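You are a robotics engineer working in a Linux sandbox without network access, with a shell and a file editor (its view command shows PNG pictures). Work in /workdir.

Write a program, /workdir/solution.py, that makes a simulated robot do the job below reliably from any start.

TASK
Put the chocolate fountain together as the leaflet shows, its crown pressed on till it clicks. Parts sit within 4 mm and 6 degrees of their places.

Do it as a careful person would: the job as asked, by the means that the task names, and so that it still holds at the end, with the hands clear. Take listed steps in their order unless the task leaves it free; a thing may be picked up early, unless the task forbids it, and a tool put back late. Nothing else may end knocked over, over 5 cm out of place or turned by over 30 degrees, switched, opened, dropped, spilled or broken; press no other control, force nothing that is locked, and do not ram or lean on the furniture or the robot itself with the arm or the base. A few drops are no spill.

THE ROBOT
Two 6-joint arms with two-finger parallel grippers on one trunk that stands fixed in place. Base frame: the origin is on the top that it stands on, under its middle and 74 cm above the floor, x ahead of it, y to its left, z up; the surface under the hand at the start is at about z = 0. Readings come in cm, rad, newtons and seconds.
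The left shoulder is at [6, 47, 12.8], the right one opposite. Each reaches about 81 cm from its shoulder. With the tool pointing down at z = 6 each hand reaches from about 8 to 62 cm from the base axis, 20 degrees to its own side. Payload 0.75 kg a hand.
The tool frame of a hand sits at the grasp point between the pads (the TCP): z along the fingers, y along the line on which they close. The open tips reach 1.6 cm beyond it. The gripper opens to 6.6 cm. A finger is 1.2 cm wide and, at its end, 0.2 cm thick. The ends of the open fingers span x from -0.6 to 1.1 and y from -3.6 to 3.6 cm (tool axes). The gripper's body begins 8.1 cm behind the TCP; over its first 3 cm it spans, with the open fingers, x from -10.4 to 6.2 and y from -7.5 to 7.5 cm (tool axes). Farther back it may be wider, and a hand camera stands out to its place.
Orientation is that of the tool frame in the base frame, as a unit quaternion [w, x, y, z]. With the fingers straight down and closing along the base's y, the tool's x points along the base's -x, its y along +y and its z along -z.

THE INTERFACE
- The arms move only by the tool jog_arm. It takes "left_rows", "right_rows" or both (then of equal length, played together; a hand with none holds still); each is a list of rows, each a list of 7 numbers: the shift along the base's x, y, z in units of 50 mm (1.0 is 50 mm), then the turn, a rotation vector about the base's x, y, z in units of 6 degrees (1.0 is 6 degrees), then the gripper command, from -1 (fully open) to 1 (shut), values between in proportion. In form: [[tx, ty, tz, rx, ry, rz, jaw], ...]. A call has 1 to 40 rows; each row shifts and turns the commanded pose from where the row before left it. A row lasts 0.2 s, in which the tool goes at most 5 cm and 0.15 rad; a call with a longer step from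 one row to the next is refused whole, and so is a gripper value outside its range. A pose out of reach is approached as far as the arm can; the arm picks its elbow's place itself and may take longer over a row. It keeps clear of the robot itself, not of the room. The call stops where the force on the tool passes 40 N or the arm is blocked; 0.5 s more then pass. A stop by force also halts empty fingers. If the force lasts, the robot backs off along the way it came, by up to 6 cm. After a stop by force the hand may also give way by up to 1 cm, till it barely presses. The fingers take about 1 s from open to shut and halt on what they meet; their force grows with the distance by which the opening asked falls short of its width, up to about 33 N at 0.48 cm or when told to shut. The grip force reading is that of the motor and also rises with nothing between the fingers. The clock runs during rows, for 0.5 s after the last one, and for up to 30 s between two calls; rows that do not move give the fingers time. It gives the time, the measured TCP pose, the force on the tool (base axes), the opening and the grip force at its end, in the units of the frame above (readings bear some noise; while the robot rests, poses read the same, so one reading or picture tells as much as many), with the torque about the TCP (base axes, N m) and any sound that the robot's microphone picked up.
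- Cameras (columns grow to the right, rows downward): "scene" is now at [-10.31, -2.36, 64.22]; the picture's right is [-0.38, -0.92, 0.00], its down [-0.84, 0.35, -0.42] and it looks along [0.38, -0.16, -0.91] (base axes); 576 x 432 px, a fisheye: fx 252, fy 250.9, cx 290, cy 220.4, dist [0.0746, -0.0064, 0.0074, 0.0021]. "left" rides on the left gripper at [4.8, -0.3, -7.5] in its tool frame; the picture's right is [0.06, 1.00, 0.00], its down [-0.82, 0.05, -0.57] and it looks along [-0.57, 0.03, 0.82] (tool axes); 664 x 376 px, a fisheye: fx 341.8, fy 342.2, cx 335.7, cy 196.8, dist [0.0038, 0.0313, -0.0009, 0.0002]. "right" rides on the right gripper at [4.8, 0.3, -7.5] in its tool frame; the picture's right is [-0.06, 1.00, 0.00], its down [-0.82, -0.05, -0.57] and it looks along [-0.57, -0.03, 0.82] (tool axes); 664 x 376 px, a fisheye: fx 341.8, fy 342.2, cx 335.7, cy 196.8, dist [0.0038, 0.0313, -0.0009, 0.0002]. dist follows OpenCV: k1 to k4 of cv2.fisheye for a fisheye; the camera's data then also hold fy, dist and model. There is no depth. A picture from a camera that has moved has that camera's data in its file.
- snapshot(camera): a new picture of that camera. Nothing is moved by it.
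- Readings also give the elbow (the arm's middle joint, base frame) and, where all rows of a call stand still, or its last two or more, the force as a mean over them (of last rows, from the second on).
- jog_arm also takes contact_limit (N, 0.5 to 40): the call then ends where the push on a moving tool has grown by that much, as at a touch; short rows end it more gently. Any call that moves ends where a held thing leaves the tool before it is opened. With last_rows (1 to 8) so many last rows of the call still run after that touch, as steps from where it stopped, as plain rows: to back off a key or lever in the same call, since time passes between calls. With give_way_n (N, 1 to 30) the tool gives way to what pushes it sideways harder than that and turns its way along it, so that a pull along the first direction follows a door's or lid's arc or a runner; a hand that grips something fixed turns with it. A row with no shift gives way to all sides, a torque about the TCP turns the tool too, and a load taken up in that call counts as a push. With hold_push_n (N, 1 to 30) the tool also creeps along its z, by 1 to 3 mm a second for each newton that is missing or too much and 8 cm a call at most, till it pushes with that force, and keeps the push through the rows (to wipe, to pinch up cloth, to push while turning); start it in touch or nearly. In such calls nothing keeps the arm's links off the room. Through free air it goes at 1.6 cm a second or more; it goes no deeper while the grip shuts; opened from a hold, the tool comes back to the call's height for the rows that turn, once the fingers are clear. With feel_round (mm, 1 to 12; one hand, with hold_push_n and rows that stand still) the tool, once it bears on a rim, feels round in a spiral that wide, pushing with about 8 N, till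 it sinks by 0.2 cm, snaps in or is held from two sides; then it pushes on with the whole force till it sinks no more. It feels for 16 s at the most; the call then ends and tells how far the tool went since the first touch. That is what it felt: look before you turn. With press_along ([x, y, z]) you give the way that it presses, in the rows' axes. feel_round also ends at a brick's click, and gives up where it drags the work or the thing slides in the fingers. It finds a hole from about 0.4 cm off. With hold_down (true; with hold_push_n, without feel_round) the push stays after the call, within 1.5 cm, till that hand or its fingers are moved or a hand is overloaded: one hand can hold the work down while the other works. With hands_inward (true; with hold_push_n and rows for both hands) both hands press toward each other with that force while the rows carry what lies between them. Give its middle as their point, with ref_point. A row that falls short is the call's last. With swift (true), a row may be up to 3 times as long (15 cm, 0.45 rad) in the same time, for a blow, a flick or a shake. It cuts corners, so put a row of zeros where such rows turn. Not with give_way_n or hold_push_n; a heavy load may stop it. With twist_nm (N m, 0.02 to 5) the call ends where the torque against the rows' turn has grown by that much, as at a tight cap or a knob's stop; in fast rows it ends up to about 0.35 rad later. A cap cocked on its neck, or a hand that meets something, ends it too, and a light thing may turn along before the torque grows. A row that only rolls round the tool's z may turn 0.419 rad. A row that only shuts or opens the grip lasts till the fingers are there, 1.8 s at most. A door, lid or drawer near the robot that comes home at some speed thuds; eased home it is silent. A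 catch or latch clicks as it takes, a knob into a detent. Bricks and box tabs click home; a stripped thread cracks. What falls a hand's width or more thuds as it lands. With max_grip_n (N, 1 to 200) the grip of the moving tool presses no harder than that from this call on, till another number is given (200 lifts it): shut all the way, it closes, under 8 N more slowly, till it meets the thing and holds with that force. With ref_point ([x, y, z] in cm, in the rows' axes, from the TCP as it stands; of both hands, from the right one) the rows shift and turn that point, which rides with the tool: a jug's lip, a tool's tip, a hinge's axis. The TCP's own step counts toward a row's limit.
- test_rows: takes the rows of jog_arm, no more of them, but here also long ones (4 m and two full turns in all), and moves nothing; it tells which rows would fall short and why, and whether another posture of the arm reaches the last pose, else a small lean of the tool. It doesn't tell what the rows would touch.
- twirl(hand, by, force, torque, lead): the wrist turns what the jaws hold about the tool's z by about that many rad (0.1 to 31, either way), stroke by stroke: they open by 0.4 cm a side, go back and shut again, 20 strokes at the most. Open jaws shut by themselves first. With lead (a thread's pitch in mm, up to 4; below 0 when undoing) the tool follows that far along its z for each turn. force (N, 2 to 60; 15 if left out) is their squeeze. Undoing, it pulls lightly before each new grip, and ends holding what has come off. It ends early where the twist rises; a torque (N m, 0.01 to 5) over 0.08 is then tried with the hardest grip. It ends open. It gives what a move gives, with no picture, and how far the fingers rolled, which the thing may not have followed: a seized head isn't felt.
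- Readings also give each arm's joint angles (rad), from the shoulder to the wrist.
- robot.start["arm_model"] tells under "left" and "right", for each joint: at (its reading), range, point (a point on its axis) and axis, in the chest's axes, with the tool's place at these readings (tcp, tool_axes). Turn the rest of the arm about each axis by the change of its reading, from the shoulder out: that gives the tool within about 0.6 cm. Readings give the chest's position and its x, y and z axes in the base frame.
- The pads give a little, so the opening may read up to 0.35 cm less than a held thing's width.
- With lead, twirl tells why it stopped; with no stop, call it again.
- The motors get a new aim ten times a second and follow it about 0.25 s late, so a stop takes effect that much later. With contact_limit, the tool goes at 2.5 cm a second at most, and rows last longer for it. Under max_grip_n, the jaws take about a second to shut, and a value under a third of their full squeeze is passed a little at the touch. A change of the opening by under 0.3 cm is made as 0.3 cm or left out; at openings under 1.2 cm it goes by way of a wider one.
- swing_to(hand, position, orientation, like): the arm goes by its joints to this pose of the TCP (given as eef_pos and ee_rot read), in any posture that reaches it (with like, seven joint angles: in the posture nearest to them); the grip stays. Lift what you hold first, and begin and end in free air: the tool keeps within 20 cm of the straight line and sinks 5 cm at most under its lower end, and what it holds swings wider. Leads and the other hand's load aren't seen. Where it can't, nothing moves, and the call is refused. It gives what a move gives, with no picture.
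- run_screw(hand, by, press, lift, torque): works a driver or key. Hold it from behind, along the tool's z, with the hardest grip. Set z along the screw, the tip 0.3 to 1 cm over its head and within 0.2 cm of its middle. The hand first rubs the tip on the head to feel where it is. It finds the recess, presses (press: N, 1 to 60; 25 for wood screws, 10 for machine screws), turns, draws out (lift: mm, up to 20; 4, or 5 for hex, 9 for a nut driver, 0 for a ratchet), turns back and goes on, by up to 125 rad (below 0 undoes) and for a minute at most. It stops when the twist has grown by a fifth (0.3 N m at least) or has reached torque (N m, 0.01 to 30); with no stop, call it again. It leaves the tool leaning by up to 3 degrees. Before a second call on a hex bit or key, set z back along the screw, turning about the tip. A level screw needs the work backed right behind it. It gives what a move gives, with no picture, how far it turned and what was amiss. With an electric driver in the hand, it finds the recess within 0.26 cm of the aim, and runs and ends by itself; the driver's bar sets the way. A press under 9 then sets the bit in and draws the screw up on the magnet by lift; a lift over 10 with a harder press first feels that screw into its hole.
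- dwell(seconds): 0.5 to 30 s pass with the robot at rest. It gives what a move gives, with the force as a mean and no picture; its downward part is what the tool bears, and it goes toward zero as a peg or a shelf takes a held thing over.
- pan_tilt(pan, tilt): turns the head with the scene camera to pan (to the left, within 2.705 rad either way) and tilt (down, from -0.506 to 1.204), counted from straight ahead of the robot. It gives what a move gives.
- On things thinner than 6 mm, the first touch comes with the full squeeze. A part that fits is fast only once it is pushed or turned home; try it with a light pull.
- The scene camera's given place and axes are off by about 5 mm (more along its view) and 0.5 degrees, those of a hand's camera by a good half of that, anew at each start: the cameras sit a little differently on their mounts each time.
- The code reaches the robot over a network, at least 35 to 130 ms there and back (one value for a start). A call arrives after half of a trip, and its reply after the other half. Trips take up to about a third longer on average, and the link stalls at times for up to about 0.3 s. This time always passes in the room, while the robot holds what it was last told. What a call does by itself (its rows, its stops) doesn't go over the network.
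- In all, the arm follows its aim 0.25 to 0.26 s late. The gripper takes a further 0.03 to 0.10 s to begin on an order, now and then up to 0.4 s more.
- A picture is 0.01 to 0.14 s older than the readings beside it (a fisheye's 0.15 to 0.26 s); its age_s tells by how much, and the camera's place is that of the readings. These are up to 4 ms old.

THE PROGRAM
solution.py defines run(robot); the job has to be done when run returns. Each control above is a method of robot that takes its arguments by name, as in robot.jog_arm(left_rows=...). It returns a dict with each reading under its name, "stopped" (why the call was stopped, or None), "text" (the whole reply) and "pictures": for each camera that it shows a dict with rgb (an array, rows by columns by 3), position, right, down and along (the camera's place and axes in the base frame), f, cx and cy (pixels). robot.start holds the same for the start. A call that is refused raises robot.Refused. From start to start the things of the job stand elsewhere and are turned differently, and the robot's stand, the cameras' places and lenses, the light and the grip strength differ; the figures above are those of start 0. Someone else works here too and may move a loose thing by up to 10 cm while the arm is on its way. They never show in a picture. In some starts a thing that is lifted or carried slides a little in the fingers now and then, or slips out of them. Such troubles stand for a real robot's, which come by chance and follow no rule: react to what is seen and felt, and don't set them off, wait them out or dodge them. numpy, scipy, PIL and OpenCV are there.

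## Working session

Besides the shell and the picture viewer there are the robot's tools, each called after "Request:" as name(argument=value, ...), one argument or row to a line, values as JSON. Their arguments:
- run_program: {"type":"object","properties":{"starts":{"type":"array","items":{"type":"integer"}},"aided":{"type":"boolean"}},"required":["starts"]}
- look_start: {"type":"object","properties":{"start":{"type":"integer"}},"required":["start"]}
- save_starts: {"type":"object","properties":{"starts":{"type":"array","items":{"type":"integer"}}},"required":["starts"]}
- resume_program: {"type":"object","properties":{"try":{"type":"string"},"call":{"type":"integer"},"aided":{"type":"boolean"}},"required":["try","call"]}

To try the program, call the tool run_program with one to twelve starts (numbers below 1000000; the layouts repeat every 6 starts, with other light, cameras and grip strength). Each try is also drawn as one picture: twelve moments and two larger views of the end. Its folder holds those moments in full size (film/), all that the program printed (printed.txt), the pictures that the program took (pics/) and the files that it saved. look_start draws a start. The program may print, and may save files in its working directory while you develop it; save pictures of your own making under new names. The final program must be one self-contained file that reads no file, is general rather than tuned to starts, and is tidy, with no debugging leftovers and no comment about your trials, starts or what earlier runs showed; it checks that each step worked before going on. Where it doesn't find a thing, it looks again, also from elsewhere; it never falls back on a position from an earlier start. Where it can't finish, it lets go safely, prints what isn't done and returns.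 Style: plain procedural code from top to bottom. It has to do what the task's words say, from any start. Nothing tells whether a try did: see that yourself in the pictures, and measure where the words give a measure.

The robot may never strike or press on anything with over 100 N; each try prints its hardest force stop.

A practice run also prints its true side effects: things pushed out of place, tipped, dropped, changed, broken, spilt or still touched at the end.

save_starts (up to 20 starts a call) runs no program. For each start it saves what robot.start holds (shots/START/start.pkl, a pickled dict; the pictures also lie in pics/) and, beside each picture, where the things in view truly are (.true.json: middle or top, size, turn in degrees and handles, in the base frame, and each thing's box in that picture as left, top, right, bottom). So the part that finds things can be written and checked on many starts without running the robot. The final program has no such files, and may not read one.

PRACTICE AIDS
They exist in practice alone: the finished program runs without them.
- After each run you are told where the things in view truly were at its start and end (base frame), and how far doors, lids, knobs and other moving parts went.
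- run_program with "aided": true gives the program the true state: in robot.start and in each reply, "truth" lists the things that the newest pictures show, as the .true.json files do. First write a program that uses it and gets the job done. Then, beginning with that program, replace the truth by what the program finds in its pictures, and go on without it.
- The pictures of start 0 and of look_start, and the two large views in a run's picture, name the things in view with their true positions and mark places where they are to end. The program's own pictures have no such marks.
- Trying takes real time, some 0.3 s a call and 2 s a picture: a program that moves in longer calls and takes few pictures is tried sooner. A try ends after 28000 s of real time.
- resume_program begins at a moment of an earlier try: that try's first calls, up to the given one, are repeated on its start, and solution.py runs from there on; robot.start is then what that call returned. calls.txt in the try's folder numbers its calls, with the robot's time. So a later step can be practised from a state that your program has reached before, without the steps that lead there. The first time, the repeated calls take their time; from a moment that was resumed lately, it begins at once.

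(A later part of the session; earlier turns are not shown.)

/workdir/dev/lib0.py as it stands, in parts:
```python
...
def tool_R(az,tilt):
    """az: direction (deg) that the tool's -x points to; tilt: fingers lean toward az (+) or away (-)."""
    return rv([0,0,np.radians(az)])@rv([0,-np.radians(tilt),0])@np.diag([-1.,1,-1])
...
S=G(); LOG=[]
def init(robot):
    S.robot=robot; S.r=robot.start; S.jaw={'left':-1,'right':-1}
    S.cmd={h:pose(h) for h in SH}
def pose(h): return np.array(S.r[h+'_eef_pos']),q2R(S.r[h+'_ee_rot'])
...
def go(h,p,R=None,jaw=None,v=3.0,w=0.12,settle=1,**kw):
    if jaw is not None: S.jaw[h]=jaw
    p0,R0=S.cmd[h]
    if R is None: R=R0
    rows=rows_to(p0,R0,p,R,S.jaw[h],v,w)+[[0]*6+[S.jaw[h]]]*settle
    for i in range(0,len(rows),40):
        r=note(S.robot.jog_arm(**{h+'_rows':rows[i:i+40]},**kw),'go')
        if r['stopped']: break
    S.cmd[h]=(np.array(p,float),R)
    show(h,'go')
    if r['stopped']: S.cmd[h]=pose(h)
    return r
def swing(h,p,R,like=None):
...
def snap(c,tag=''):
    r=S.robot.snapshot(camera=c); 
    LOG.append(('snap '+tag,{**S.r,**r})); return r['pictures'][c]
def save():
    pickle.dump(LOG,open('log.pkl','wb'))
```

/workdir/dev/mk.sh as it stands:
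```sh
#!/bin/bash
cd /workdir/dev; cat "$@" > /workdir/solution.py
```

Request:
run_program(
  starts=[0],
  aided=true,
)

```text
start 0: the program ran to its end; ended at 27 s after 27 calls; force stops 0; side effects: none; picture: runs/003_start0/film.png
truly, at the start (base frame, cm): fountain base middle [18.3, 1.1, 4.7], turned -94.0 degrees; fountain basin middle [4.6, 24.9, 1.7], turned -102.0 degrees; fountain column middle [35.3, 12.1, 8.3], turned -75.0 degrees; auger middle [32.6, 29.9, 9.8], turned -91.0 degrees; large tier middle [24.4, -31.0, 2.3], turned -91.0 degrees; medium tier middle [10.0, -16.1, 2.1], turned -85.0 degrees; small tier middle [7.8, -32.5, 1.9], turned -119.0 degrees; fountain crown middle [23.1, -18.0, 1.4], turned -88.0 degrees; leaflet middle [45.3, -17.4, 13.3], turned -96.0 degrees; auger holder middle [32.6, 29.9, 1.4], turned -92.0 degrees
truly, at the end (base frame, cm): fountain base middle [18.3, 1.1, 4.7], turned -94.0 degrees; fountain basin middle [4.6, 24.9, 1.7], turned -102.0 degrees; fountain column middle [35.3, 12.1, 8.3], turned -75.0 degrees; auger middle [32.6, 29.9, 9.8], turned -91.0 degrees; large tier middle [24.4, -31.0, 2.3], turned -91.0 degrees; medium tier middle [10.0, -16.1, 2.1], turned -85.0 degrees; small tier middle [7.8, -32.5, 1.9], turned -119.0 degrees; fountain crown middle [23.1, -18.0, 1.4], turned -88.0 degrees; leaflet middle [45.3, -17.4, 13.3], turned -96.0 degrees; auger holder middle [32.6, 29.9, 1.4], turned -92.0 degrees
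a turn about the tool's z of", 'chest position', 'chest axes', 'head pan, tilt', 'truth', 'pictures'])
dict_keys([])
taken
dict_keys(['stopped', 'text', 'taken', 'truth', 'pictures'])
go t=5.2 right p=[ 23.8  -17.23  27.27] p-cmd=[-0.2  -0.23  0.27] rot-cmd=[-0.112 -0.182 -0.025] F=[1.1, 0.9, 2.0] open=6.61 gf=0.0 q=[1.267, -0.155, 0.0, 1.66, -0.419, 1.504, 1.267] stop=None
go t=7.0 right p=[28.01 -8.65 21.62] p-cmd=[ 0.01 -0.65 -0.38] rot-cmd=[-1.115  0.093  0.176] F=[-1.1, -5.4, -1.8] open=6.61 gf=0.1 q=[1.269, 0.159, 0.0, 1.497, -0.513, 1.361, 1.337] stop=None
go t=9.1 right p=[ 27.74 -23.52  21.9 ] p-cmd=[-0.26  0.48 -0.1 ] rot-cmd=[-0.702 -0.269  0.405] F=[0.5, 3.5, 1.7] open=6.61 gf=0.0 q=[1.11, -0.307, 0.0, 2.012, -0.501, 1.232, 1.22] stop=None
go t=11.0 right p=[ 21.68 -25.17  19.86] p-cmd=[-0.32 -0.17 -0.14] rot-cmd=[-0.229 -0.344  0.344] F=[-2.7, -2.2, -2.3] open=6.61 gf=0.1 q=[0.951, -0.291, 0.0, 1.977, -0.005, 1.456, 0.946] stop=None
go t=12.8 right p=[ 19.9  -30.8   11.99] p-cmd=[-0.1   0.2  -0.01] rot-cmd=[-0.115 -0.229  0.344] F=[1.4, 2.7, 0.7] open=6.61 gf=0.1 q=[0.864, -0.417, 0.0, 2.353, -0.003, 1.206, 0.857] stop=None
go t=14.8 right p=[ 19.89 -18.6   10.  ] p-cmd=[-0.11 -0.6   0.  ] rot-cmd=[-0.344 -0.115  0.115] F=[-1.2, -3.2, -1.0] open=6.61 gf=0.0 q=[1.119, -0.042, 0.0, 2.063, -0.003, 1.124, 1.117] stop=None
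go t=16.7 right p=[ 20.06 -18.08  24.12] p-cmd=[ 0.06 -0.08 -0.88] rot-cmd=[-0.917  0.229  0.229] F=[-0.2, -1.0, -3.0] open=6.61 gf=0.0 q=[1.121, -0.115, 0.0, 1.658, -0.003, 1.614, 1.117] stop=None
go t=19.3 left p=[25.16 34.93 28.14] p-cmd=[ 0.16 -0.07  0.14] rot-cmd=[-0.126  0.47   0.51 ] F=[2.2, -2.0, 2.1] open=6.61 gf=0.1 q=[0.557, -0.419, 0.0, 1.806, 0.005, 1.759, -0.482] stop=None
go t=21.5 left p=[10.45 28.02 21.14] p-cmd=[2.45 1.02 1.14] rot-cmd=[-0.324  0.324  3.972] F=[1.2, -1.5, 2.2] open=6.61 gf=0.1 q=[1.335, -0.55, 0.0, 2.133, 0.005, 1.555, -0.166] stop=None
go t=22.4 left p=[10.45 28.02 21.12] p-cmd=[ 5.45 -1.98  9.12] rot-cmd=[-0.324  0.324  3.972] F=[0.1, -0.4, 1.6] open=6.61 gf=0.1 q=[1.335, -0.55, 0.0, 2.133, 0.005, 1.553, -0.166] stop=None
go t=24.4 left p=[13.05 24.76 33.9 ] p-cmd=[ 5.05 -2.24  8.9 ] rot-cmd=[0.081 0.243 3.972] F=[-2.1, 2.0, -3.0] open=6.61 gf=0.1 q=[1.26, -0.346, 0.0, 1.548, 0.005, 1.944, -0.239] stop=None
go t=26.6 left p=[19.15  8.   28.74] p-cmd=[ 5.15 -2.    8.74] rot-cmd=[0.5   0.76  3.531] F=[-1.6, 5.1, -3.4] open=6.61 gf=0.0 q=[1.248, 0.091, 0.0, 1.269, -0.005, 1.623, 0.087] stop=None
```

```bash
cd /workdir/runs/003_start0; ls . pics film; head -c 2500 printed.txt; cat calls.txt; python3 -c "
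import pickle
L=pickle.load(open('log.pkl','rb'))
for t,r in L:
    if t=='go' and len(r['text'])>0: print(repr(r['text'][:330]))
" | tail -5;  python3 -c "
import pickle
L=pickle.load(open('log.pkl','rb'))
print([r for t,r in L if t=='go'][-3]['text'])"
```

```text
.:
calls.txt
film
film.png
log.pkl
pics
printed.txt
solution.py

film:
00_0s.png
01_5s.png
02_5s.png
03_11s.png
04_11s.png
05_17s.png
06_17s.png
07_22s.png
08_22s.png
09_27s.png
10_27s.png
11_27s.png

pics:
000_left.json
000_left.png
000_right.json
000_right.png
000_scene.json
000_scene.png
004_right.json
004_right.png
007_right.json
007_right.png
009_right.json
009_right.png
011_right.json
011_right.png
014_right.json
014_right.png
016_right.json
016_right.png
018_right.json
018_right.png
022_left.json
022_left.png
024_left.json
024_left.png
027_left.json
027_left.png
030_left.json
030_left.png
031_scene.json
031_scene.png
go t=1.0 right p=[ 28.63 -30.63  31.92] p-cmd=[-0.01 -0.02  0.  ] rot-cmd=[0. 0. 0.] F=[-0.1, 1.3, 0.9] open=6.61 gf=0.0 q=[0.628, -0.211, 0.0, 1.496, -0.002, 1.876, 0.627] stop=None
go t=2.0 right p=[ 28.63 -30.63  31.92] p-cmd=[-0.01 -0.02  0.  ] rot-cmd=[0. 0. 0.] F=[0.3, 0.6, -0.3] open=6.61 gf=0.1 q=[0.628, -0.211, 0.0, 1.496, -0.002, 1.876, 0.627] stop=None
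go t=3.0 right p=[ 28.64 -30.63  31.92] p-cmd=[ 0.   -0.02  0.  ] rot-cmd=[0. 0. 0.] F=[0.6, 0.3, 0.5] open=6.61 gf=0.0 q=[0.628, -0.211, 0.0, 1.496, -0.002, 1.876, 0.627] stop=None
t: 3.0
left_eef_pos: [30.04, 47.12, 31.59]
left_ee_rot: [-0.007, 0.0, 1.0, 0.0]
left_contact_force: [0.2, 0.6, 0.5]
left_mean force: [0.91, 0.04, 0.85]
left_torque: [-0.02, 0.06, 0.01]
left_opening: 6.61
left_finger_force: 0.0
left_joint angles: [-0.005, -0.342, 0.0, 1.625, 0.0, 1.873, -0.005]
left_elbow: [1.6, 47.0, 43.1]
right_eef_pos: [28.64, -30.63, 31.92]
right_ee_rot: [-0.006, 0.0, 1.0, -0.006]
right_contact_force: [0.6, 0.3, 0.5]
right_mean force: [-0.02, 0.04, 0.0]
right_torque: [-0.05, 0.05, -0.03]
right_opening: 6.61
right_finger_force: 0.0
right_joint angles: [0.628, -0.211, 0.0, 1.496, -0.002, 1.876, 0.627]
right_elbow: [5.61, -47.3, 43.4]
right joints allow a turn about the tool's z of: [2.443, -3.665]
chest position: [0.01, -0.01, 12.8]
chest axes: [[1.0, 0.0, 0.0], [0.0, 1.0, 0.0], [0.0, 0.0, 1.0]]
head pan, tilt: [-0.391, 1.143]
dict_keys(['stopped', 'text', 't', 'left_eef_pos', 'left_ee_rot', 'left_contact_force', 'left_mean force', 'left_torque', 'left_opening', 'left_finger_force', 'left_joint angles', 'left_elbow', 'right_eef_pos', 'right_ee_rot', 'right_contact_force', 'right_mean force', 'right_torque', 'right_opening', 'right_finger_force', 'right_joint angles', 'right_elbow', "right joints allow a turn about the tool's z of", 'chest position', 'chest axes', 'head pan, tilt', 'truth', 'pictures'])
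dict_keys([])
taken
dict_keys(['stopped', 'text', 'taken', 'truth', 'pictures'])
go t=5.2 right p=[ 23.8  -17.23  27.27] p-cmd=[-0.2  -0.23  0.27] rot-cmd=[-0.112 -0.182 -0.025] F=[1.1, 0.9, 2.0] open=6.61 gf=0.0 q=[1.267, -0.155, 0.0, 1.66, -0.419, 1.504, 1.267] stop=None
go t=7.0 right p=[28.01 -8.65 21.62] p-cmd=[ 0.01 -0.65 -0.38] rot-cmd=[-1.115  0.093  0.176] F=[-1.1, -5.4, -1.8] open=6.61 gf=0.1 q=[1.269, 0.159, 0.0, 1.497, -0.513, 1.361, 1.337] stop=None
go t=9.1 right p=[ 27.74 -23.52  21.9 ] p-cmd=[-0.26  0.48 -0.1 ] rot-cmd=[-0.702 -0.269  0.405] F=[0.5, 3.5, 1.7] open=6.61 gf=0.0 q=[1.11, -01 1.0 s jog_arm
2 2.0 s jog_arm
3 3.0 s jog_arm
4 3.2 s snapshot
5 5.2 s jog_arm
6 5.3 s snapshot
7 7.0 s jog_arm
8 7.1 s snapshot
9 9.1 s jog_arm
10 9.2 s snapshot
11 11.0 s jog_arm
12 11.2 s snapshot
13 12.8 s jog_arm
14 12.9 s snapshot
15 14.8 s jog_arm
16 14.9 s snapshot
17 16.7 s jog_arm
18 19.3 s jog_arm
19 19.5 s snapshot
20 21.5 s jog_arm
21 21.6 s snapshot
22 22.4 s jog_arm
23 22.6 s snapshot
24 24.4 s jog_arm
25 26.6 s jog_arm
26 26.7 s snapshot
27 26.9 s snapshot
't: 19.3\nleft_eef_pos: [25.16, 34.93, 28.14]\nleft_ee_rot: [-0.003, 0.496, 0.868, -0.003]\nleft_contact_force: [2.2, -2.0, 2.1]\nleft_torque: [-0.03, 0.05, 0.02]\nleft_opening: 6.61\nleft_finger_force: 0.1\nleft_joint angles: [0.557, -0.419, 0.0, 1.806, 0.005, 1.759, -0.482]\nleft_elbow: [0.31, 50.59, 42.61]\nright_eef_pos: [20.06, -18.0'
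't: 21.5\nleft_eef_pos: [10.45, 28.02, 21.14]\nleft_ee_rot: [0.0, 0.682, 0.731, -0.004]\nleft_contact_force: [1.2, -1.5, 2.2]\nleft_torque: [0.05, 0.06, -0.07]\nleft_opening: 6.61\nleft_finger_force: 0.1\nleft_joint angles: [1.335, -0.55, 0.0, 2.133, 0.005, 1.555, -0.166]\nleft_elbow: [3.5, 57.3, 41.5]\nleft hand out of reach, approached '
't: 22.4\nleft_eef_pos: [10.45, 28.02, 21.12]\nleft_ee_rot: [0.0, 0.682, 0.731, -0.004]\nleft_contact_force: [0.1, -0.4, 1.6]\nleft_torque: [0.01, 0.05, -0.03]\nleft_opening: 6.61\nleft_finger_force: 0.1\nleft_joint angles: [1.335, -0.55, 0.0, 2.133, 0.005, 1.553, -0.166]\nleft_elbow: [3.5, 57.3, 41.5]\nleft hand out of reach, approached '
't: 24.4\nleft_eef_pos: [13.05, 24.76, 33.9]\nleft_ee_rot: [-0.002, 0.682, 0.731, -0.001]\nleft_contact_force: [-2.1, 2.0, -3.0]\nleft_torque: [-0.02, 0.01, 0.06]\nleft_opening: 6.61\nleft_finger_force: 0.1\nleft_joint angles: [1.26, -0.346, 0.0, 1.548, 0.005, 1.944, -0.239]\nleft_elbow: [4.62, 51.41, 43.0]\nright_eef_pos: [20.06, -18.04,'
't: 26.6\nleft_eef_pos: [19.15, 8.0, 28.74]\nleft_ee_rot: [0.065, 0.546, 0.834, -0.048]\nleft_contact_force: [-1.6, 5.1, -3.4]\nleft_torque: [0.05, 0.02, -0.05]\nleft_opening: 6.61\nleft_finger_force: 0.0\nleft_joint angles: [1.248, 0.091, 0.0, 1.269, -0.005, 1.623, 0.087]\nleft_elbow: [8.69, 38.81, 42.1]\nright_eef_pos: [20.08, -18.06, 2'
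t: 22.4
left_eef_pos: [10.45, 28.02, 21.12]
left_ee_rot: [0.0, 0.682, 0.731, -0.004]
left_contact_force: [0.1, -0.4, 1.6]
left_torque: [0.01, 0.05, -0.03]
left_opening: 6.61
left_finger_force: 0.1
left_joint angles: [1.335, -0.55, 0.0, 2.133, 0.005, 1.553, -0.166]
left_elbow: [3.5, 57.3, 41.5]
left hand out of reach, approached as far as the arm can: row 1 (row 1: the arm would meet the robot's body; short by 2.1 cm and 0.0 rad)
right_eef_pos: [20.05, -18.05, 24.25]
right_ee_rot: [-0.001, -0.002, 1.0, -0.007]
right_contact_force: [-0.1, -0.4, -1.1]
right_torque: [0.02, -0.05, 0.02]
right_opening: 6.61
right_finger_force: 0.0
right_joint angles: [1.121, -0.115, 0.0, 1.655, -0.003, 1.614, 1.117]
right_elbow: [7.12, -44.81, 43.31]
left joints allow a turn about the tool's z of: [0.0, -3.142]
chest position: [0.01, -0.01, 12.8]
chest axes: [[1.0, 0.0, 0.0], [0.0, 1.0, 0.0], [0.0, 0.0, 1.0]]
head pan, tilt: [-0.391, 1.143]
```

```bash
cd /workdir/dev; cat > mont.py <<'EOF'
import sys
from PIL import Image
def mont(files,out='/tmp/m.png',cols=2,rot=False,scale=1):
    ims=[Image.open(f).convert('RGB') if isinstance(f,str) else Image.fromarray(f) for f in files]
    if rot: ims=[i.rotate(180) for i in ims]
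    if scale!=1: ims=[i.resize((int(i.width*scale),int(i.height*scale)),Image.LANCZOS) for i in ims]
    w=max(i.width for i in ims);h=max(i.height for i in ims)
    W=Image.new('RGB',(w*cols,h*((len(ims)+cols-1)//cols)))
    for k,i in enumerate(ims): W.paste(i,((k%cols)*w,(k//cols)*h))
    W.save(out)
if __name__=='__main__':
    mont(sys.argv[2:],cols=int(sys.argv[1]))
EOF
cd ../runs/003_start0/pics; python3 -c "
import sys; sys.path.insert(0,'/workdir/dev')
from mont import *
mont(['007_right.png','009_right.png','011_right.png','014_right.png','016_right.png','018_right.png','022_left.png','024_left.png','030_left.png','031_scene.png'],rot=True)"
```

```text
(no output)
```

View /tmp/m.png

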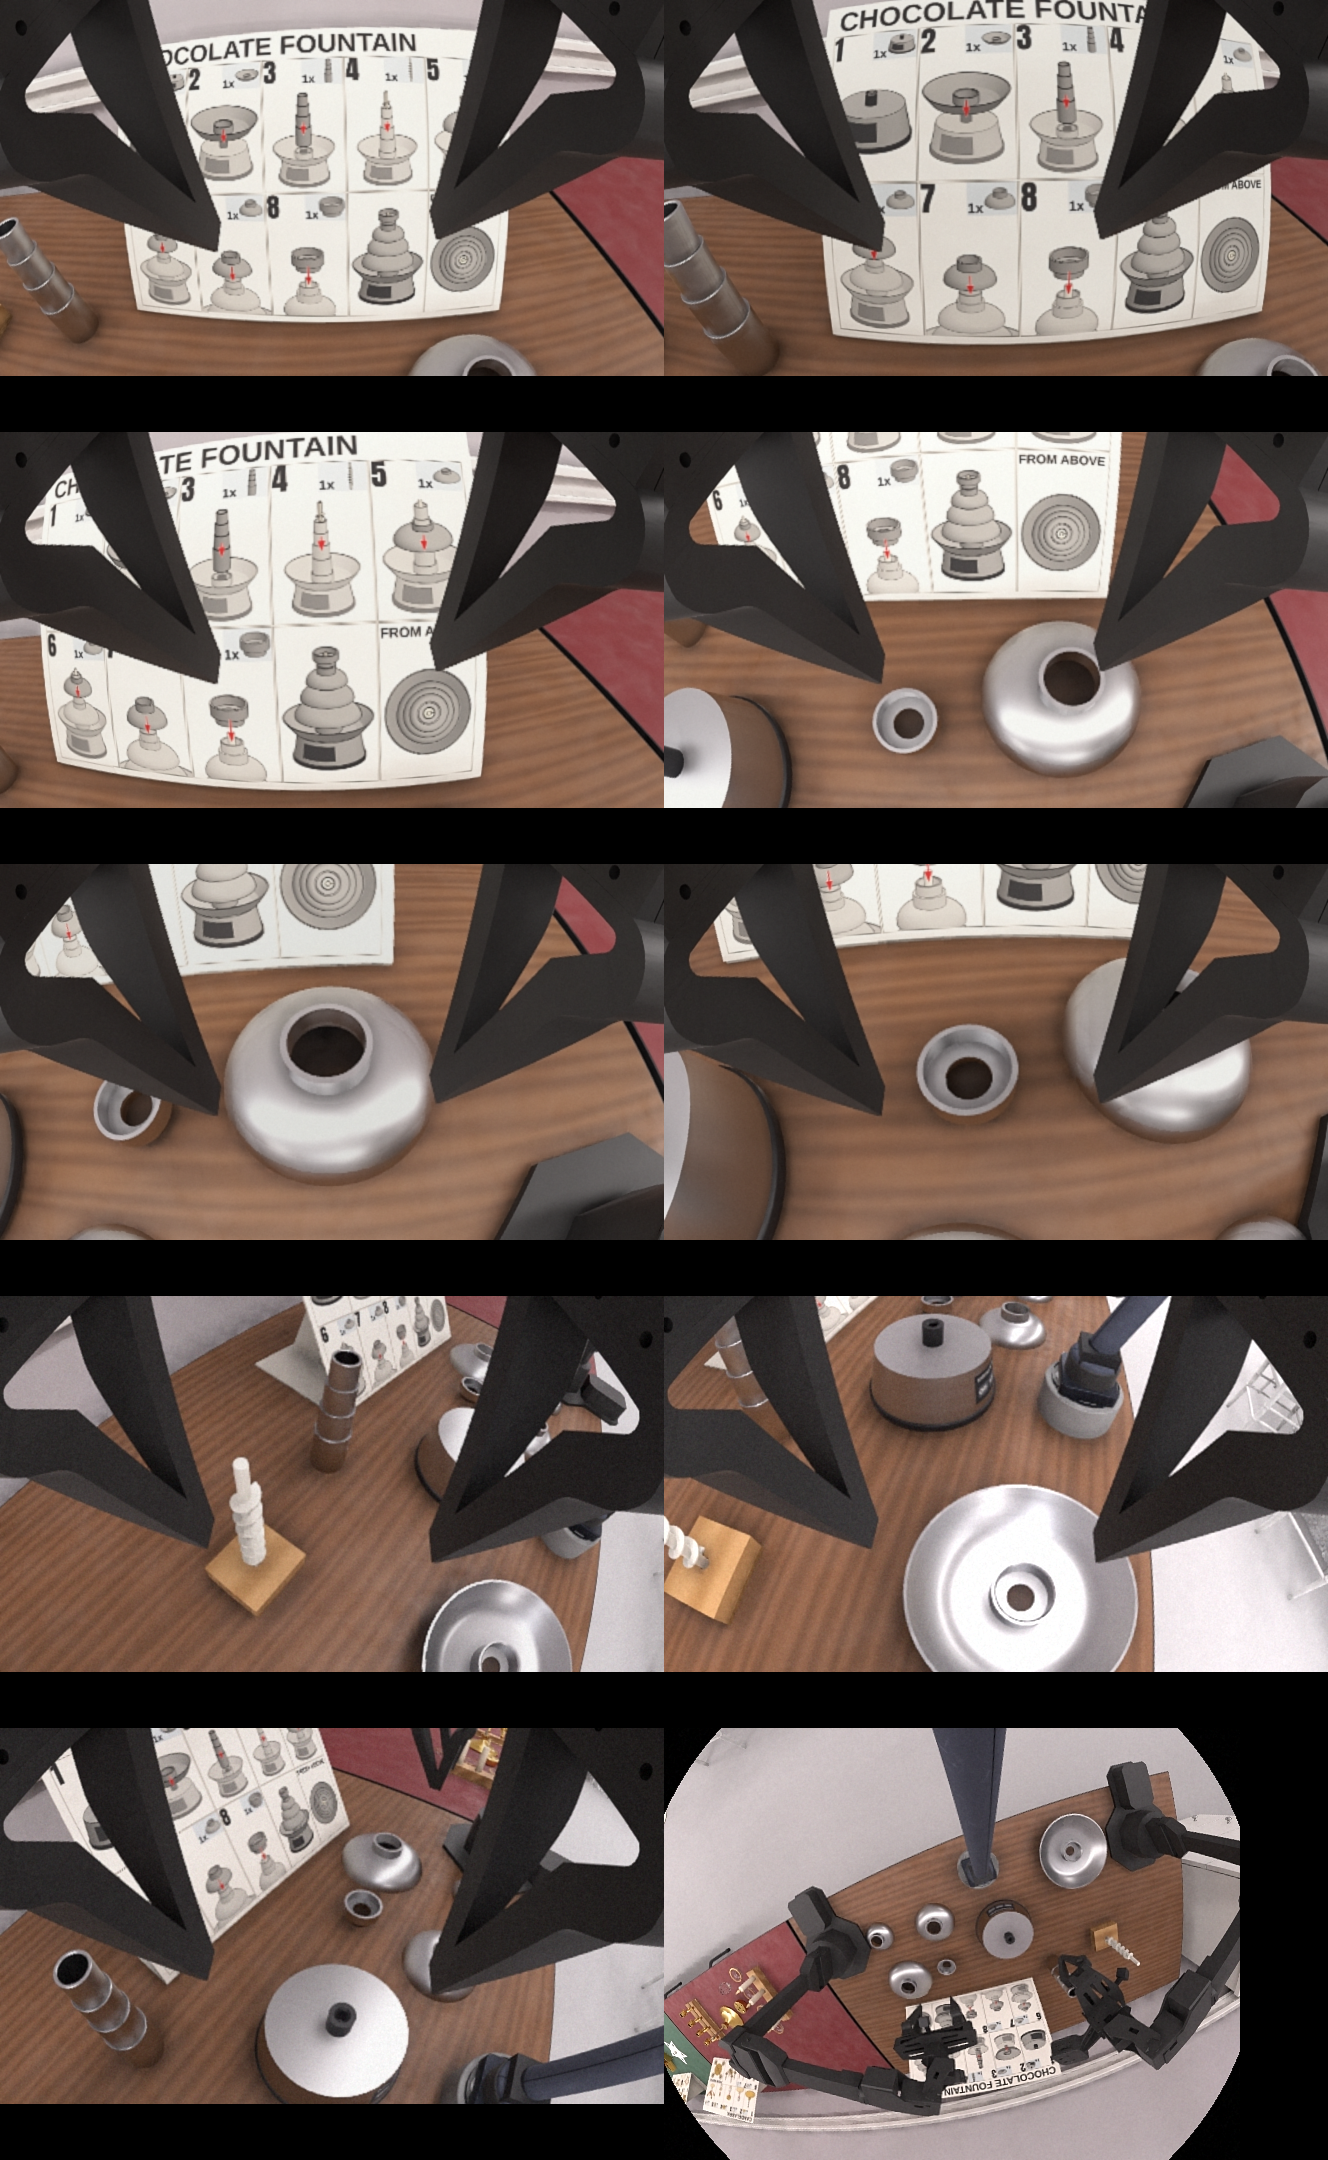

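```bash
cd /workdir/dev; cat > e2.py <<'EOF'
def trow(p0,R0,p,R):
    d=np.array(p)-p0; a=Rot.from_matrix(R@R0.T).as_rotvec()
    return [*map(float,d/5),*map(float,np.degrees(a)/6),-1.0]
def test(h,poses):
    p0,R0=S.cmd[h]; rows=[]
    for p,R in poses:
        rows.append(trow(p0,R0,p,R)); p0,R0=np.array(p,float),R
    r=S.robot.test_rows(**{h+'_rows':rows})
    return r
def run(robot):
    init(robot)
    r=test('left',[([4.6,24.9,30],tool_R(-90,0)),([4.6,24.9,3],tool_R(-90,0))]); print(r)
    for h,P in [('left',[4.6,24.9]),('right',[7.8,-32.5]),('right',[1.9,-31.4]),('right',[-0.4,-15.1])]:
        for az in (-135,-90,-45,0,45,90,135,179):
          for tl in (0,-30,30):
            R=tool_R(az,tl); Rm=tool_R(az/2,tl/2)
            r=test(h,[([20,P[1],28],Rm),([*P,20],R),([*P,12],R),([*P,3],R)])
            print(h,P,az,tl,r['text'].replace('\n',' | ').replace('hand out of reach, approached as far as the arm can',''))
EOF
./mk.sh lib0.py e2.py
```

```text
(no output)
```

Request:
run_program(
  starts=[0],
)

```text
start 0: the program ran to its end; ended at 11 s after 97 calls; force stops 0; side effects: none; picture: runs/004_start0/film.png
truly, at the start (base frame, cm): fountain base middle [18.3, 1.1, 4.7], turned -94.0 degrees; fountain basin middle [4.6, 24.9, 1.7], turned -102.0 degrees; fountain column middle [35.3, 12.1, 8.3], turned -75.0 degrees; auger middle [32.6, 29.9, 9.8], turned -91.0 degrees; large tier middle [24.4, -31.0, 2.3], turned -91.0 degrees; medium tier middle [10.0, -16.1, 2.1], turned -85.0 degrees; small tier middle [7.8, -32.5, 1.9], turned -119.0 degrees; fountain crown middle [23.1, -18.0, 1.4], turned -88.0 degrees; leaflet middle [45.3, -17.4, 13.3], turned -96.0 degrees; auger holder middle [32.6, 29.9, 1.4], turned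 -92.0 degrees
truly, at the end (base frame, cm): fountain base middle [18.3, 1.1, 4.7], turned -94.0 degrees; fountain basin middle [4.6, 24.9, 1.7], turned -102.0 degrees; fountain column middle [35.3, 12.1, 8.3], turned -75.0 degrees; auger middle [32.6, 29.9, 9.8], turned -91.0 degrees; large tier middle [24.4, -31.0, 2.3], turned -91.0 degrees; medium tier middle [10.0, -16.1, 2.1], turned -85.0 degrees; small tier middle [7.8, -32.5, 1.9], turned -119.0 degrees; fountain crown middle [23.1, -18.0, 1.4], turned -88.0 degrees; leaflet middle [45.3, -17.4, 13.3], turned -96.0 degrees; auger holder middle [32.6, 29.9, 1.4], turned -92.0 degrees
 (row 2: the arm would meet the robot's body; short by 14.9 cm and 0.279 rad; no clear posture reaches the last pose from here)
right [-0.4, -15.1] 45 -30 right hand would fall short: row 2, 3, 4 (row 2: the arm would meet the robot's body; short by 9.3 cm and 0.209 rad; no clear posture reaches the last pose from here; it does with the tool turned by [-0.035, 0.489, -0.175] rad about the base axes)
right [-0.4, -15.1] 45 30 right hand would fall short: row 2, 3, 4 (row 2: the arm would meet the robot's body; short by 19.9 cm and 0.436 rad; no clear posture reaches the last pose from here)
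right [-0.4, -15.1] 90 0 right hand would fall short: row 2, 3, 4 (row 2: the arm would meet the robot's body; short by 15.0 cm and 0.524 rad; no clear posture reaches the last pose from here)
right [-0.4, -15.1] 90 -30 right hand would fall short: row 2, 3, 4 (row 2: the arm would meet the robot's body; short by 13.4 cm and 0.506 rad; no clear posture reaches the last pose from here)
right [-0.4, -15.1] 90 30 right hand would fall short: row 2, 3, 4 (row 2: the arm would meet the robot's body; short by 17.1 cm and 0.663 rad; no clear posture reaches the last pose from here)
right [-0.4, -15.1] 135 0 right hand would fall short: row 2, 3, 4 (row 2: the arm would meet the robot's body; short by 14.6 cm and 0.785 rad; no clear posture reaches the last pose from here)
right [-0.4, -15.1] 135 -30 right hand would fall short: row 2, 3, 4 (row 2: the arm would meet the robot's body; short by 16.3 cm and 0.89 rad; no clear posture reaches the last pose from here)
right [-0.4, -15.1] 135 30 right hand would fall short: row 2, 3, 4 (row 2: the arm would meet the robot's body; short by 9.9 cm and 0.541 rad; no clear posture reaches the last pose from here; it does with the tool turned by [0.035, 0.489, 0.192] rad about the base axes)
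right [-0.4, -15.1] 179 0 right hand would fall short: row 2, 3, 4 (row 2: the arm would meet the robot's body; short by 14.6 cm and 1.047 rad; no clear posture reaches the last pose from here)
right [-0.4, -15.1] 179 -30 right hand would fall short: row 2, 3, 4 (row 2: the arm would meet the robot's body; short by 18.3 cm and 1.309 rad; no clear posture reaches the last pose from here)
right [-0.4, -15.1] 179 30 right hand would fall short: row 2, 3, 4 (row 2: the arm would meet the robot's body; short by 4.7 cm and 0.332 rad; no clear posture reaches the last pose from here; it does with the tool turned by [0.0, 0.262, 0.0] rad about the base axes)
```

```bash
cd /workdir/runs/004_start0; sed -e 's/hand would fall short: //; s/the arm would meet the robot.s body/BODY/g; s/no clear posture reaches the last pose from here/NOPOST/; s/it does with the tool turned by/LEAN/; s/ rad about the base axes//; s/short by //; s/^left //; s/^right //' printed.txt | cut -c1-150 | head -74
```

```text
{'stopped': None, 'text': "left row 1, 2 (row 1: BODY; 7.3 cm and 0.332 rad; NOPOST; LEAN [0.0, 0.524, 0.0])", 'left hand would fall short': "row 1, 2
[4.6, 24.9] -135 0 left row 2, 3, 4 (row 2: BODY; 7.2 cm and 0.489 rad; NOPOST; LEAN [-0.367, 0.367, 0.0])
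[4.6, 24.9] -135 -30 left row 2, 3, 4 (row 2: BODY; 10.6 cm and 0.733 rad; NOPOST)
[4.6, 24.9] -135 30 every row is in reach
[4.6, 24.9] -90 0 left row 2, 3, 4 (row 2: BODY; 7.4 cm and 0.332 rad; NOPOST; LEAN [0.0, 0.524, 0.0])
[4.6, 24.9] -90 -30 left row 2, 3, 4 (row 2: BODY; 7.1 cm and 0.349 rad; NOPOST; LEAN [0.0, 0.454, 0.262])
[4.6, 24.9] -90 30 left row 2, 3, 4 (row 2: BODY; 8.0 cm and 0.384 rad; NOPOST; LEAN [0.0, 0.227, -0.14])
[4.6, 24.9] -45 0 left row 2, 3, 4 (row 2: BODY; 7.6 cm and 0.175 rad; NOPOST; LEAN [-0.367, 0.367, 0.0])
[4.6, 24.9] -45 -30 left row 2, 3, 4 (row 2: BODY; 1.5 cm and 0.035 rad; NOPOST; LEAN [-0.157, 0.157, 0.122])
[4.6, 24.9] -45 30 left row 2, 3, 4 (row 2: BODY; 13.2 cm and 0.349 rad; NOPOST)
[4.6, 24.9] 0 0 left row 2, 3, 4 (row 2: BODY; 7.8 cm and 0.0 rad; NOPOST; LEAN [-0.367, 0.367, 0.0])
[4.6, 24.9] 0 -30 every row is in reach
[4.6, 24.9] 0 30 left row 2, 3, 4 (row 2: BODY; 14.5 cm and 0.209 rad; NOPOST)
[4.6, 24.9] 45 0 left row 2, 3, 4 (row 2: BODY; 7.8 cm and 0.192 rad; NOPOST; LEAN [-0.367, 0.367, 0.0])
[4.6, 24.9] 45 -30 every row is in reach
[4.6, 24.9] 45 30 left row 2, 3, 4 (row 2: BODY; 14.5 cm and 0.384 rad; NOPOST)
[4.6, 24.9] 90 0 left row 2, 3, 4 (row 2: BODY; 7.6 cm and 0.349 rad; NOPOST; LEAN [0.0, 0.524, 0.0])
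[4.6, 24.9] 90 -30 left row 2, 3, 4 (row 2: BODY; 3.9 cm and 0.192 rad; NOPOST; LEAN [0.367, 0.332, -0.175])
[4.6, 24.9] 90 30 left row 2, 3, 4 (row 2: BODY; 12.9 cm and 0.628 rad; NOPOST; LEAN [0.0, 0.454, 0.262])
[4.6, 24.9] 135 0 left row 2, 3, 4 (row 2: joint 6 at its end (1 is at the shoulder); 8.7 cm and 0.576 rad; NOPOST; LEAN [-0.367, 0.367, 0.0])
[4.6, 24.9] 135 -30 left row 2, 3, 4 (row 2: joint 6 at its end (1 is at the shoulder); 8.7 cm and 0.611 rad; NOPOST)
[4.6, 24.9] 135 30 left row 2, 3, 4 (row 2: joint 6 at its end (1 is at the shoulder); 8.5 cm and 0.593 rad; NOPOST; LEAN [-0.244, -0.017, 0.087])
[4.6, 24.9] 179 0 left row 2, 3, 4 (row 2: joint 6 at its end (1 is at the shoulder); 13.3 cm and 1.187 rad; NOPOST; LEAN [-0.367, 0.384, 0.0])
[4.6, 24.9] 179 -30 left row 2, 3, 4 (row 2: joint 6 at its end (1 is at the shoulder); 13.3 cm and 1.204 rad; NOPOST)
[4.6, 24.9] 179 30 left row 2, 3, 4 (row 2: joint 6 at its end (1 is at the shoulder); 13.1 cm and 1.204 rad; another posture of the arm reaches the l
[7.8, -32.5] -135 0 right row 2, 3, 4 (row 2: joint 6 at its end (1 is at the shoulder); 5.5 cm and 0.454 rad; NOPOST; LEAN [-0.367, 0.367, 0.0])
[7.8, -32.5] -135 -30 right row 2, 3, 4 (row 2: joint 6 at its end (1 is at the shoulder); 5.7 cm and 0.454 rad; NOPOST)
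[7.8, -32.5] -135 30 right row 2, 3, 4 (row 2: joint 6 at its end (1 is at the shoulder); 5.6 cm and 0.454 rad; another posture of the arm reaches the
[7.8, -32.5] -90 0 right row 2, 3, 4 (row 2: BODY; 2.3 cm and 0.122 rad; NOPOST; LEAN [0.0, 0.262, 0.0])
[7.8, -32.5] -90 -30 right row 3, 4 (row 3: BODY; 0.8 cm and 0.0 rad; NOPOST)
[7.8, -32.5] -90 30 right row 2, 3, 4 (row 2: BODY; 7.4 cm and 0.419 rad; NOPOST; LEAN [0.0, 0.227, -0.14])
[7.8, -32.5] -45 0 right row 2, 3, 4 (row 2: BODY; 2.1 cm and 0.052 rad; NOPOST; LEAN [-0.367, 0.367, 0.0])
[7.8, -32.5] -45 -30 right row 4 (row 4: BODY; 6.0 cm and 0.0 rad; NOPOST)
[7.8, -32.5] -45 30 right row 2, 3, 4 (row 2: BODY; 10.0 cm and 0.314 rad; NOPOST)
[7.8, -32.5] 0 0 right row 2, 3, 4 (row 2: BODY; 2.2 cm and 0.0 rad; NOPOST)
[7.8, -32.5] 0 -30 right row 4 (row 4: BODY; 6.0 cm and 0.0 rad; NOPOST; LEAN [-0.454, 0.0, 0.262])
[7.8, -32.5] 0 30 right row 2, 3, 4 (row 2: BODY; 10.4 cm and 0.192 rad; NOPOST)
[7.8, -32.5] 45 0 right row 2, 3, 4 (row 2: BODY; 1.8 cm and 0.052 rad; NOPOST; LEAN [-0.367, 0.367, 0.0])
[7.8, -32.5] 45 -30 every row is in reach
[7.8, -32.5] 45 30 right row 2, 3, 4 (row 2: BODY; 8.1 cm and 0.244 rad; NOPOST)
[7.8, -32.5] 90 0 right row 2, 3, 4 (row 2: BODY; 1.7 cm and 0.087 rad; NOPOST; LEAN [-0.192, 0.192, 0.0])
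[7.8, -32.5] 90 -30 right row 2, 3, 4 (row 2: BODY; 2.9 cm and 0.157 rad; NOPOST; LEAN [0.0, 0.227, -0.122])
[7.8, -32.5] 90 30 right row 4 (row 4: BODY; 4.0 cm and 0.0 rad; NOPOST)
[7.8, -32.5] 135 0 right row 2, 3, 4 (row 2: BODY; 1.7 cm and 0.14 rad; NOPOST; LEAN [-0.367, 0.367, 0.0])
[7.8, -32.5] 135 -30 right row 2, 3, 4 (row 2: BODY; 6.8 cm and 0.559 rad; NOPOST)
[7.8, -32.5] 135 30 right row 4 (row 4: BODY; 6.0 cm and 0.0 rad; NOPOST)
[7.8, -32.5] 179 0 right row 2, 3, 4 (row 2: BODY; 1.6 cm and 0.175 rad; NOPOST; LEAN [-0.367, 0.384, 0.0])
[7.8, -32.5] 179 -30 right row 2, 3, 4 (row 2: BODY; 8.9 cm and 0.96 rad; NOPOST)
[7.8, -32.5] 179 30 right row 4 (row 4: BODY; 5.3 cm and 0.0 rad; NOPOST; LEAN [-0.227, 0.0, 0.14])
[1.9, -31.4] -135 0 right row 2, 3, 4 (row 2: joint 6 at its end (1 is at the shoulder); 9.7 cm and 0.576 rad; NOPOST)
[1.9, -31.4] -135 -30 right row 2, 3, 4 (row 2: joint 6 at its end (1 is at the shoulder); 9.7 cm and 0.593 rad; NOPOST)
[1.9, -31.4] -135 30 right row 2, 3, 4 (row 2: joint 6 at its end (1 is at the shoulder); 9.5 cm and 0.576 rad; NOPOST; LEAN [-0.017, 0.244, -0.087])
[1.9, -31.4] -90 0 right row 2, 3, 4 (row 2: BODY; 8.9 cm and 0.349 rad; NOPOST)
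[1.9, -31.4] -90 -30 right row 2, 3, 4 (row 2: BODY; 5.1 cm and 0.209 rad; NOPOST)
[1.9, -31.4] -90 30 right row 2, 3, 4 (row 2: BODY; 13.9 cm and 0.593 rad; NOPOST)
[1.9, -31.4] -45 0 right row 2, 3, 4 (row 2: BODY; 8.6 cm and 0.175 rad; NOPOST)
[1.9, -31.4] -45 -30 right row 4 (row 4: BODY; 4.6 cm and 0.0 rad; NOPOST)
[1.9, -31.4] -45 30 right row 2, 3, 4 (row 2: BODY; 15.6 cm and 0.367 rad; NOPOST)
[1.9, -31.4] 0 0 right row 2, 3, 4 (row 2: BODY; 8.7 cm and 0.0 rad; NOPOST)
[1.9, -31.4] 0 -30 right row 4 (row 4: BODY; 5.4 cm and 0.0 rad; NOPOST; LEAN [-0.314, 0.367, 0.192])
[1.9, -31.4] 0 30 right row 2, 3, 4 (row 2: BODY; 15.8 cm and 0.209 rad; NOPOST)
[1.9, -31.4] 45 0 right row 2, 3, 4 (row 2: BODY; 8.5 cm and 0.175 rad; NOPOST)
[1.9, -31.4] 45 -30 right row 2, 3, 4 (row 2: BODY; 2.6 cm and 0.07 rad; NOPOST; LEAN [-0.017, 0.244, -0.087])
[1.9, -31.4] 45 30 right row 2, 3, 4 (row 2: BODY; 13.7 cm and 0.314 rad; NOPOST)
[1.9, -31.4] 90 0 right row 2, 3, 4 (row 2: BODY; 8.4 cm and 0.332 rad; NOPOST; LEAN [0.0, 0.524, 0.0])
[1.9, -31.4] 90 -30 right row 2, 3, 4 (row 2: BODY; 8.1 cm and 0.349 rad; NOPOST; LEAN [0.0, 0.454, -0.262])
[1.9, -31.4] 90 30 right row 2, 3, 4 (row 2: BODY; 8.9 cm and 0.384 rad; NOPOST)
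[1.9, -31.4] 135 0 right row 2, 3, 4 (row 2: BODY; 8.2 cm and 0.489 rad; NOPOST)
[1.9, -31.4] 135 -30 right row 2, 3, 4 (row 2: BODY; 11.7 cm and 0.698 rad; NOPOST)
[1.9, -31.4] 135 30 right row 4 (row 4: BODY; 4.0 cm and 0.0 rad; NOPOST)
[1.9, -31.4] 179 0 right row 2, 3, 4 (row 2: BODY; 8.4 cm and 0.681 rad; NOPOST)
[1.9, -31.4] 179 -30 right row 2, 3, 4 (row 2: BODY; 13.8 cm and 1.1 rad; NOPOST)
[1.9, -31.4] 179 30 right row 4 (row 4: BODY; 5.0 cm and 0.0 rad; NOPOST; LEAN [-0.314, 0.384, 0.192])
[-0.4, -15.1] -135 0 right row 2, 3, 4 (row 2: BODY; 15.2 cm and 0.82 rad; NOPOST)
```

```bash
cd /workdir/dev; python3 - <<'EOF'
s=open('lib0.py').read()
s=s.replace("""    if r['stopped']: S.cmd[h]=pose(h)
    return r""","""    if r['stopped'] or 'out of reach' in r['text']:
        print('   !!',[l for l in r['text'].split('\\n') if 'reach' in l]); S.cmd[h]=pose(h)
    return r""")
s+='''
def top_R(psi,th): return tool_R(psi+180,-th)
def cam_at(h,c,R): return np.array(c,float)-R@np.array([4.8,0.3 if h=='right' else -0.3,-7.5])
'''
open('lib0.py','w').write(s)
EOF
cat > e3.py <<'EOF'
def run(robot):
    init(robot)
    try:
        go('right',[25,-10,26],tool_R(0,0))
        go('left',[25,25,35],tool_R(-90,55)); snap('left','side')
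        go('right',[25,-10,26],tool_R(0,0),jaw=1,settle=6); snap('left','side shut'); snap('right','shut')
        go('right',[25,-10,26],tool_R(90,0),jaw=0,settle=6); snap('left','front');  snap('right','half')
        go('right',[22,-15,26],tool_R(0,0),jaw=-1)
        go('left',[25,33,32],tool_R(-45,10))
        go('left',[25,30,28],top_R(180,10))
        go('left',[4.6,24.9,22],top_R(180,35)); snap('left','basin')
        go('left',[4.6,24.9,10],top_R(180,35)); snap('left','basin')
        go('left',[7.6,24.9,8],top_R(180,45)); snap('left','basin')
        go('left',[7.6,24.9,26],top_R(180,35))
        go('right',[20,-30,26],tool_R(0,0))
        go('left',[18.3,1.1,26],top_R(240,35))
        go('left',[18.3,1.1,14],top_R(240,35)); snap('left','base')
        go('left',[20.3,5.1,13],top_R(240,50)); snap('left','base')
        go('left',[20.3,5.1,26],top_R(240,35))
        go('left',[35.3,12.1,26],top_R(265,35))
        go('left',[35.3,12.1,21],top_R(265,35)); snap('left','column')
        go('left',[35.3,19.1,23],top_R(265,50)); snap('left','column')
        go('left',[25,25,30],tool_R(0,0))
        go('left',[20,22,18],tool_R(0,20)); snap('left','column auger')
        go('left',[22,24,13],tool_R(0,45)); snap('left','column auger')
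        go('right',[24.4,-31,22],top_R(180,20))
        go('right',[22,-31,9],top_R(180,20)); snap('right','large')
        go('right',[23.1,-18,12],top_R(180,20)); 
        go('right',[21.5,-18,6],top_R(180,20)); snap('right','crown')
        go('right',[21.5,-18,12],top_R(180,20)); 
        go('right',[10,-16.1,12],top_R(180,35)); 
        go('right',[10,-16.1,8],top_R(180,35)); snap('right','medium')
        go('right',[10,-16.1,12],top_R(180,35)); 
        go('right',[7.8,-32.5,12],top_R(210,35)); snap('right','small')
    finally: save()
EOF
./mk.sh lib0.py e3.py
```

```text
(no output)
```

Request:
run_program(
  starts=[0],
  aided=true,
)

```text
start 0: the program ran to its end; ended at 67 s after 49 calls; force stops 0; side effects: none; picture: runs/005_start0/film.png
truly, at the start (base frame, cm): fountain base middle [18.3, 1.1, 4.7], turned -94.0 degrees; fountain basin middle [4.6, 24.9, 1.7], turned -102.0 degrees; fountain column middle [35.3, 12.1, 8.3], turned -75.0 degrees; auger middle [32.6, 29.9, 9.8], turned -91.0 degrees; large tier middle [24.4, -31.0, 2.3], turned -91.0 degrees; medium tier middle [10.0, -16.1, 2.1], turned -85.0 degrees; small tier middle [7.8, -32.5, 1.9], turned -119.0 degrees; fountain crown middle [23.1, -18.0, 1.4], turned -88.0 degrees; leaflet middle [45.3, -17.4, 13.3], turned -96.0 degrees; auger holder middle [32.6, 29.9, 1.4], turned -92.0 degrees
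truly, at the end (base frame, cm): fountain base middle [18.3, 1.1, 4.7], turned -94.0 degrees; fountain basin middle [4.6, 24.9, 1.7], turned -102.0 degrees; fountain column middle [35.3, 12.1, 8.3], turned -75.0 degrees; auger middle [32.6, 29.9, 9.8], turned -91.0 degrees; large tier middle [24.4, -31.0, 2.3], turned -91.0 degrees; medium tier middle [10.0, -16.1, 2.1], turned -85.0 degrees; small tier middle [7.8, -32.5, 1.9], turned -119.0 degrees; fountain crown middle [23.1, -18.0, 1.4], turned -88.0 degrees; auger holder middle [32.6, 29.9, 1.4], turned -92.0 degrees; leaflet middle [45.3, -17.4, 13.3], turned -96.0 degrees
4, 1.185, 1.613] stop=None
go t=49.1 left p=[25.29 24.91 29.66] p-cmd=[ 0.29 -0.09 -0.34] rot-cmd=[ 0.802 -0.229  0.688] F=[2.7, -2.4, 0.9] open=6.61 gf=0.2 q=[0.862, -0.192, 0.0, 1.552, -0.012, 1.789, 0.871] stop=None
go t=51.0 left p=[19.94 22.25 17.72] p-cmd=[-0.06  0.25 -0.28] rot-cmd=[ 0.776 -0.62  -0.445] F=[1.7, -3.6, 1.2] open=6.61 gf=0.0 q=[1.3, -0.305, 0.0, 2.103, -0.365, 1.272, 1.386] stop=None
go t=51.9 left p=[20.3  22.56 16.88] p-cmd=[-1.7  -1.44  3.88] rot-cmd=[ 1.046 20.29   0.184] F=[1.7, -4.4, 0.8] open=6.61 gf=0.2 q=[1.335, -0.305, 0.0, 2.154, -0.449, 1.239, 1.468] stop=None
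   !! ["left hand out of reach, approached as far as the arm can: row 1 (row 1: the arm would meet the robot's body; short by 0.4 cm and 0.035 rad)"]
go t=53.5 right p=[ 23.92 -31.24  21.86] p-cmd=[-0.48 -0.24 -0.14] rot-cmd=[-0.173 -0.19  -0.319] F=[-2.8, -1.2, -2.1] open=6.61 gf=0.1 q=[0.569, -0.215, 0.0, 1.876, 0.187, 1.772, 0.585] stop=None
go t=55.5 right p=[ 22.09 -31.21   9.35] p-cmd=[ 0.09 -0.21  0.35] rot-cmd=[ 0.239 -0.661 -0.624] F=[0.3, -0.4, 1.7] open=6.61 gf=0.0 q=[0.604, -0.141, 0.0, 2.243, 0.201, 1.325, 0.538] stop=None
go t=57.5 right p=[ 23.08 -18.38  11.87] p-cmd=[-0.02 -0.38 -0.13] rot-cmd=[-0.398 -0.303 -0.279] F=[-2.1, -2.8, -1.2] open=6.61 gf=0.0 q=[0.878, 0.119, 0.0, 1.834, 0.264, 1.422, 0.813] stop=None
go t=58.9 right p=[ 21.78 -17.93   6.04] p-cmd=[0.28 0.07 0.04] rot-cmd=[-0.007 -0.661 -0.697] F=[0.5, 0.3, 2.7] open=6.61 gf=0.0 q=[0.915, 0.187, 0.0, 1.958, 0.286, 1.218, 0.796] stop=None
go t=60.3 right p=[ 21.29 -18.31  11.32] p-cmd=[-0.21 -0.31 -0.68] rot-cmd=[-0.982  0.507 -0.292] F=[0.0, 0.6, -2.7] open=6.61 gf=0.0 q=[0.916, 0.106, 0.0, 1.876, 0.276, 1.403, 0.843] stop=None
go t=61.9 right p=[ 10.16 -16.12  11.92] p-cmd=[ 0.16 -0.02 -0.08] rot-cmd=[-0.609 -0.449 -0.409] F=[2.5, 3.5, -1.1] open=6.61 gf=0.0 q=[1.107, 0.072, 0.0, 1.983, 0.538, 1.417, 0.942] stop=None
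go t=63.1 right p=[ 10.15 -16.18   8.25] p-cmd=[ 0.15 -0.08  0.25] rot-cmd=[-0.132 -0.668 -0.8  ] F=[0.6, -0.1, 2.2] open=6.61 gf=0.1 q=[1.107, 0.126, 0.0, 2.049, 0.553, 1.302, 0.876] stop=None
go t=64.5 right p=[  9.99 -16.33  11.61] p-cmd=[-0.01 -0.23 -0.39] rot-cmd=[-1.225  0.166 -0.455] F=[0.0, -0.7, -2.7] open=6.61 gf=0.0 q=[1.107, 0.077, 0.0, 1.993, 0.541, 1.415, 0.941] stop=None
go t=66.5 right p=[  7.68 -32.48  12.27] p-cmd=[-0.12  0.02  0.27] rot-cmd=[ 0.18  -0.145 -0.264] F=[0.9, 2.5, -0.4] open=6.61 gf=0.1 q=[1.049, -0.293, 0.0, 2.37, 0.293, 1.602, 0.457] stop=None
```

```bash
cd /workdir/runs/005_start0; grep -n '!!' printed.txt | cut -c1-200; ls pics/*.png; python3 -c "
import sys,pickle; sys.path.insert(0,'/workdir/dev')
from mont import *
L=pickle.load(open('log.pkl','rb'))
P=[(t,list(r['pictures'].values())[0]['rgb']) for t,r in L if t.startswith('snap')]
print([(i,t) for i,(t,_) in enumerate(P)])
import numpy as np
g=lambda a:(255*(a/255.)**0.6).astype('uint8')
mont([g(P[i][1]) for i in (0,3)],rot=True,cols=1,scale=1.8)
mont([P[i][1] for i in (2,6,7,8,9,10,11,12,14,15,16,17)],'/tmp/m2.png',rot=True,cols=3)
"
```

```text
23:   !! ["left hand out of reach, approached as far as the arm can: row 1 (row 1: the arm would meet the robot's body; short by 0.4 cm and 0.035 rad)"]
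pics/000_left.png
pics/000_right.png
pics/000_scene.png
pics/004_left.png
pics/006_left.png
pics/007_right.png
pics/010_left.png
pics/011_right.png
pics/017_left.png
pics/020_left.png
pics/022_left.png
pics/028_left.png
pics/031_left.png
pics/036_left.png
pics/038_left.png
pics/042_left.png
pics/044_left.png
pics/048_right.png
pics/051_right.png
pics/056_right.png
pics/059_right.png
[(0, 'snap side'), (1, 'snap side shut'), (2, 'snap shut'), (3, 'snap front'), (4, 'snap half'), (5, 'snap basin'), (6, 'snap basin'), (7, 'snap basin'), (8, 'snap base'), (9, 'snap base'), (10, 'snap column'), (11, 'snap column'), (12, 'snap column auger'), (13, 'snap column auger'), (14, 'snap large'), (15, 'snap crown'), (16, 'snap medium'), (17, 'snap small')]
```

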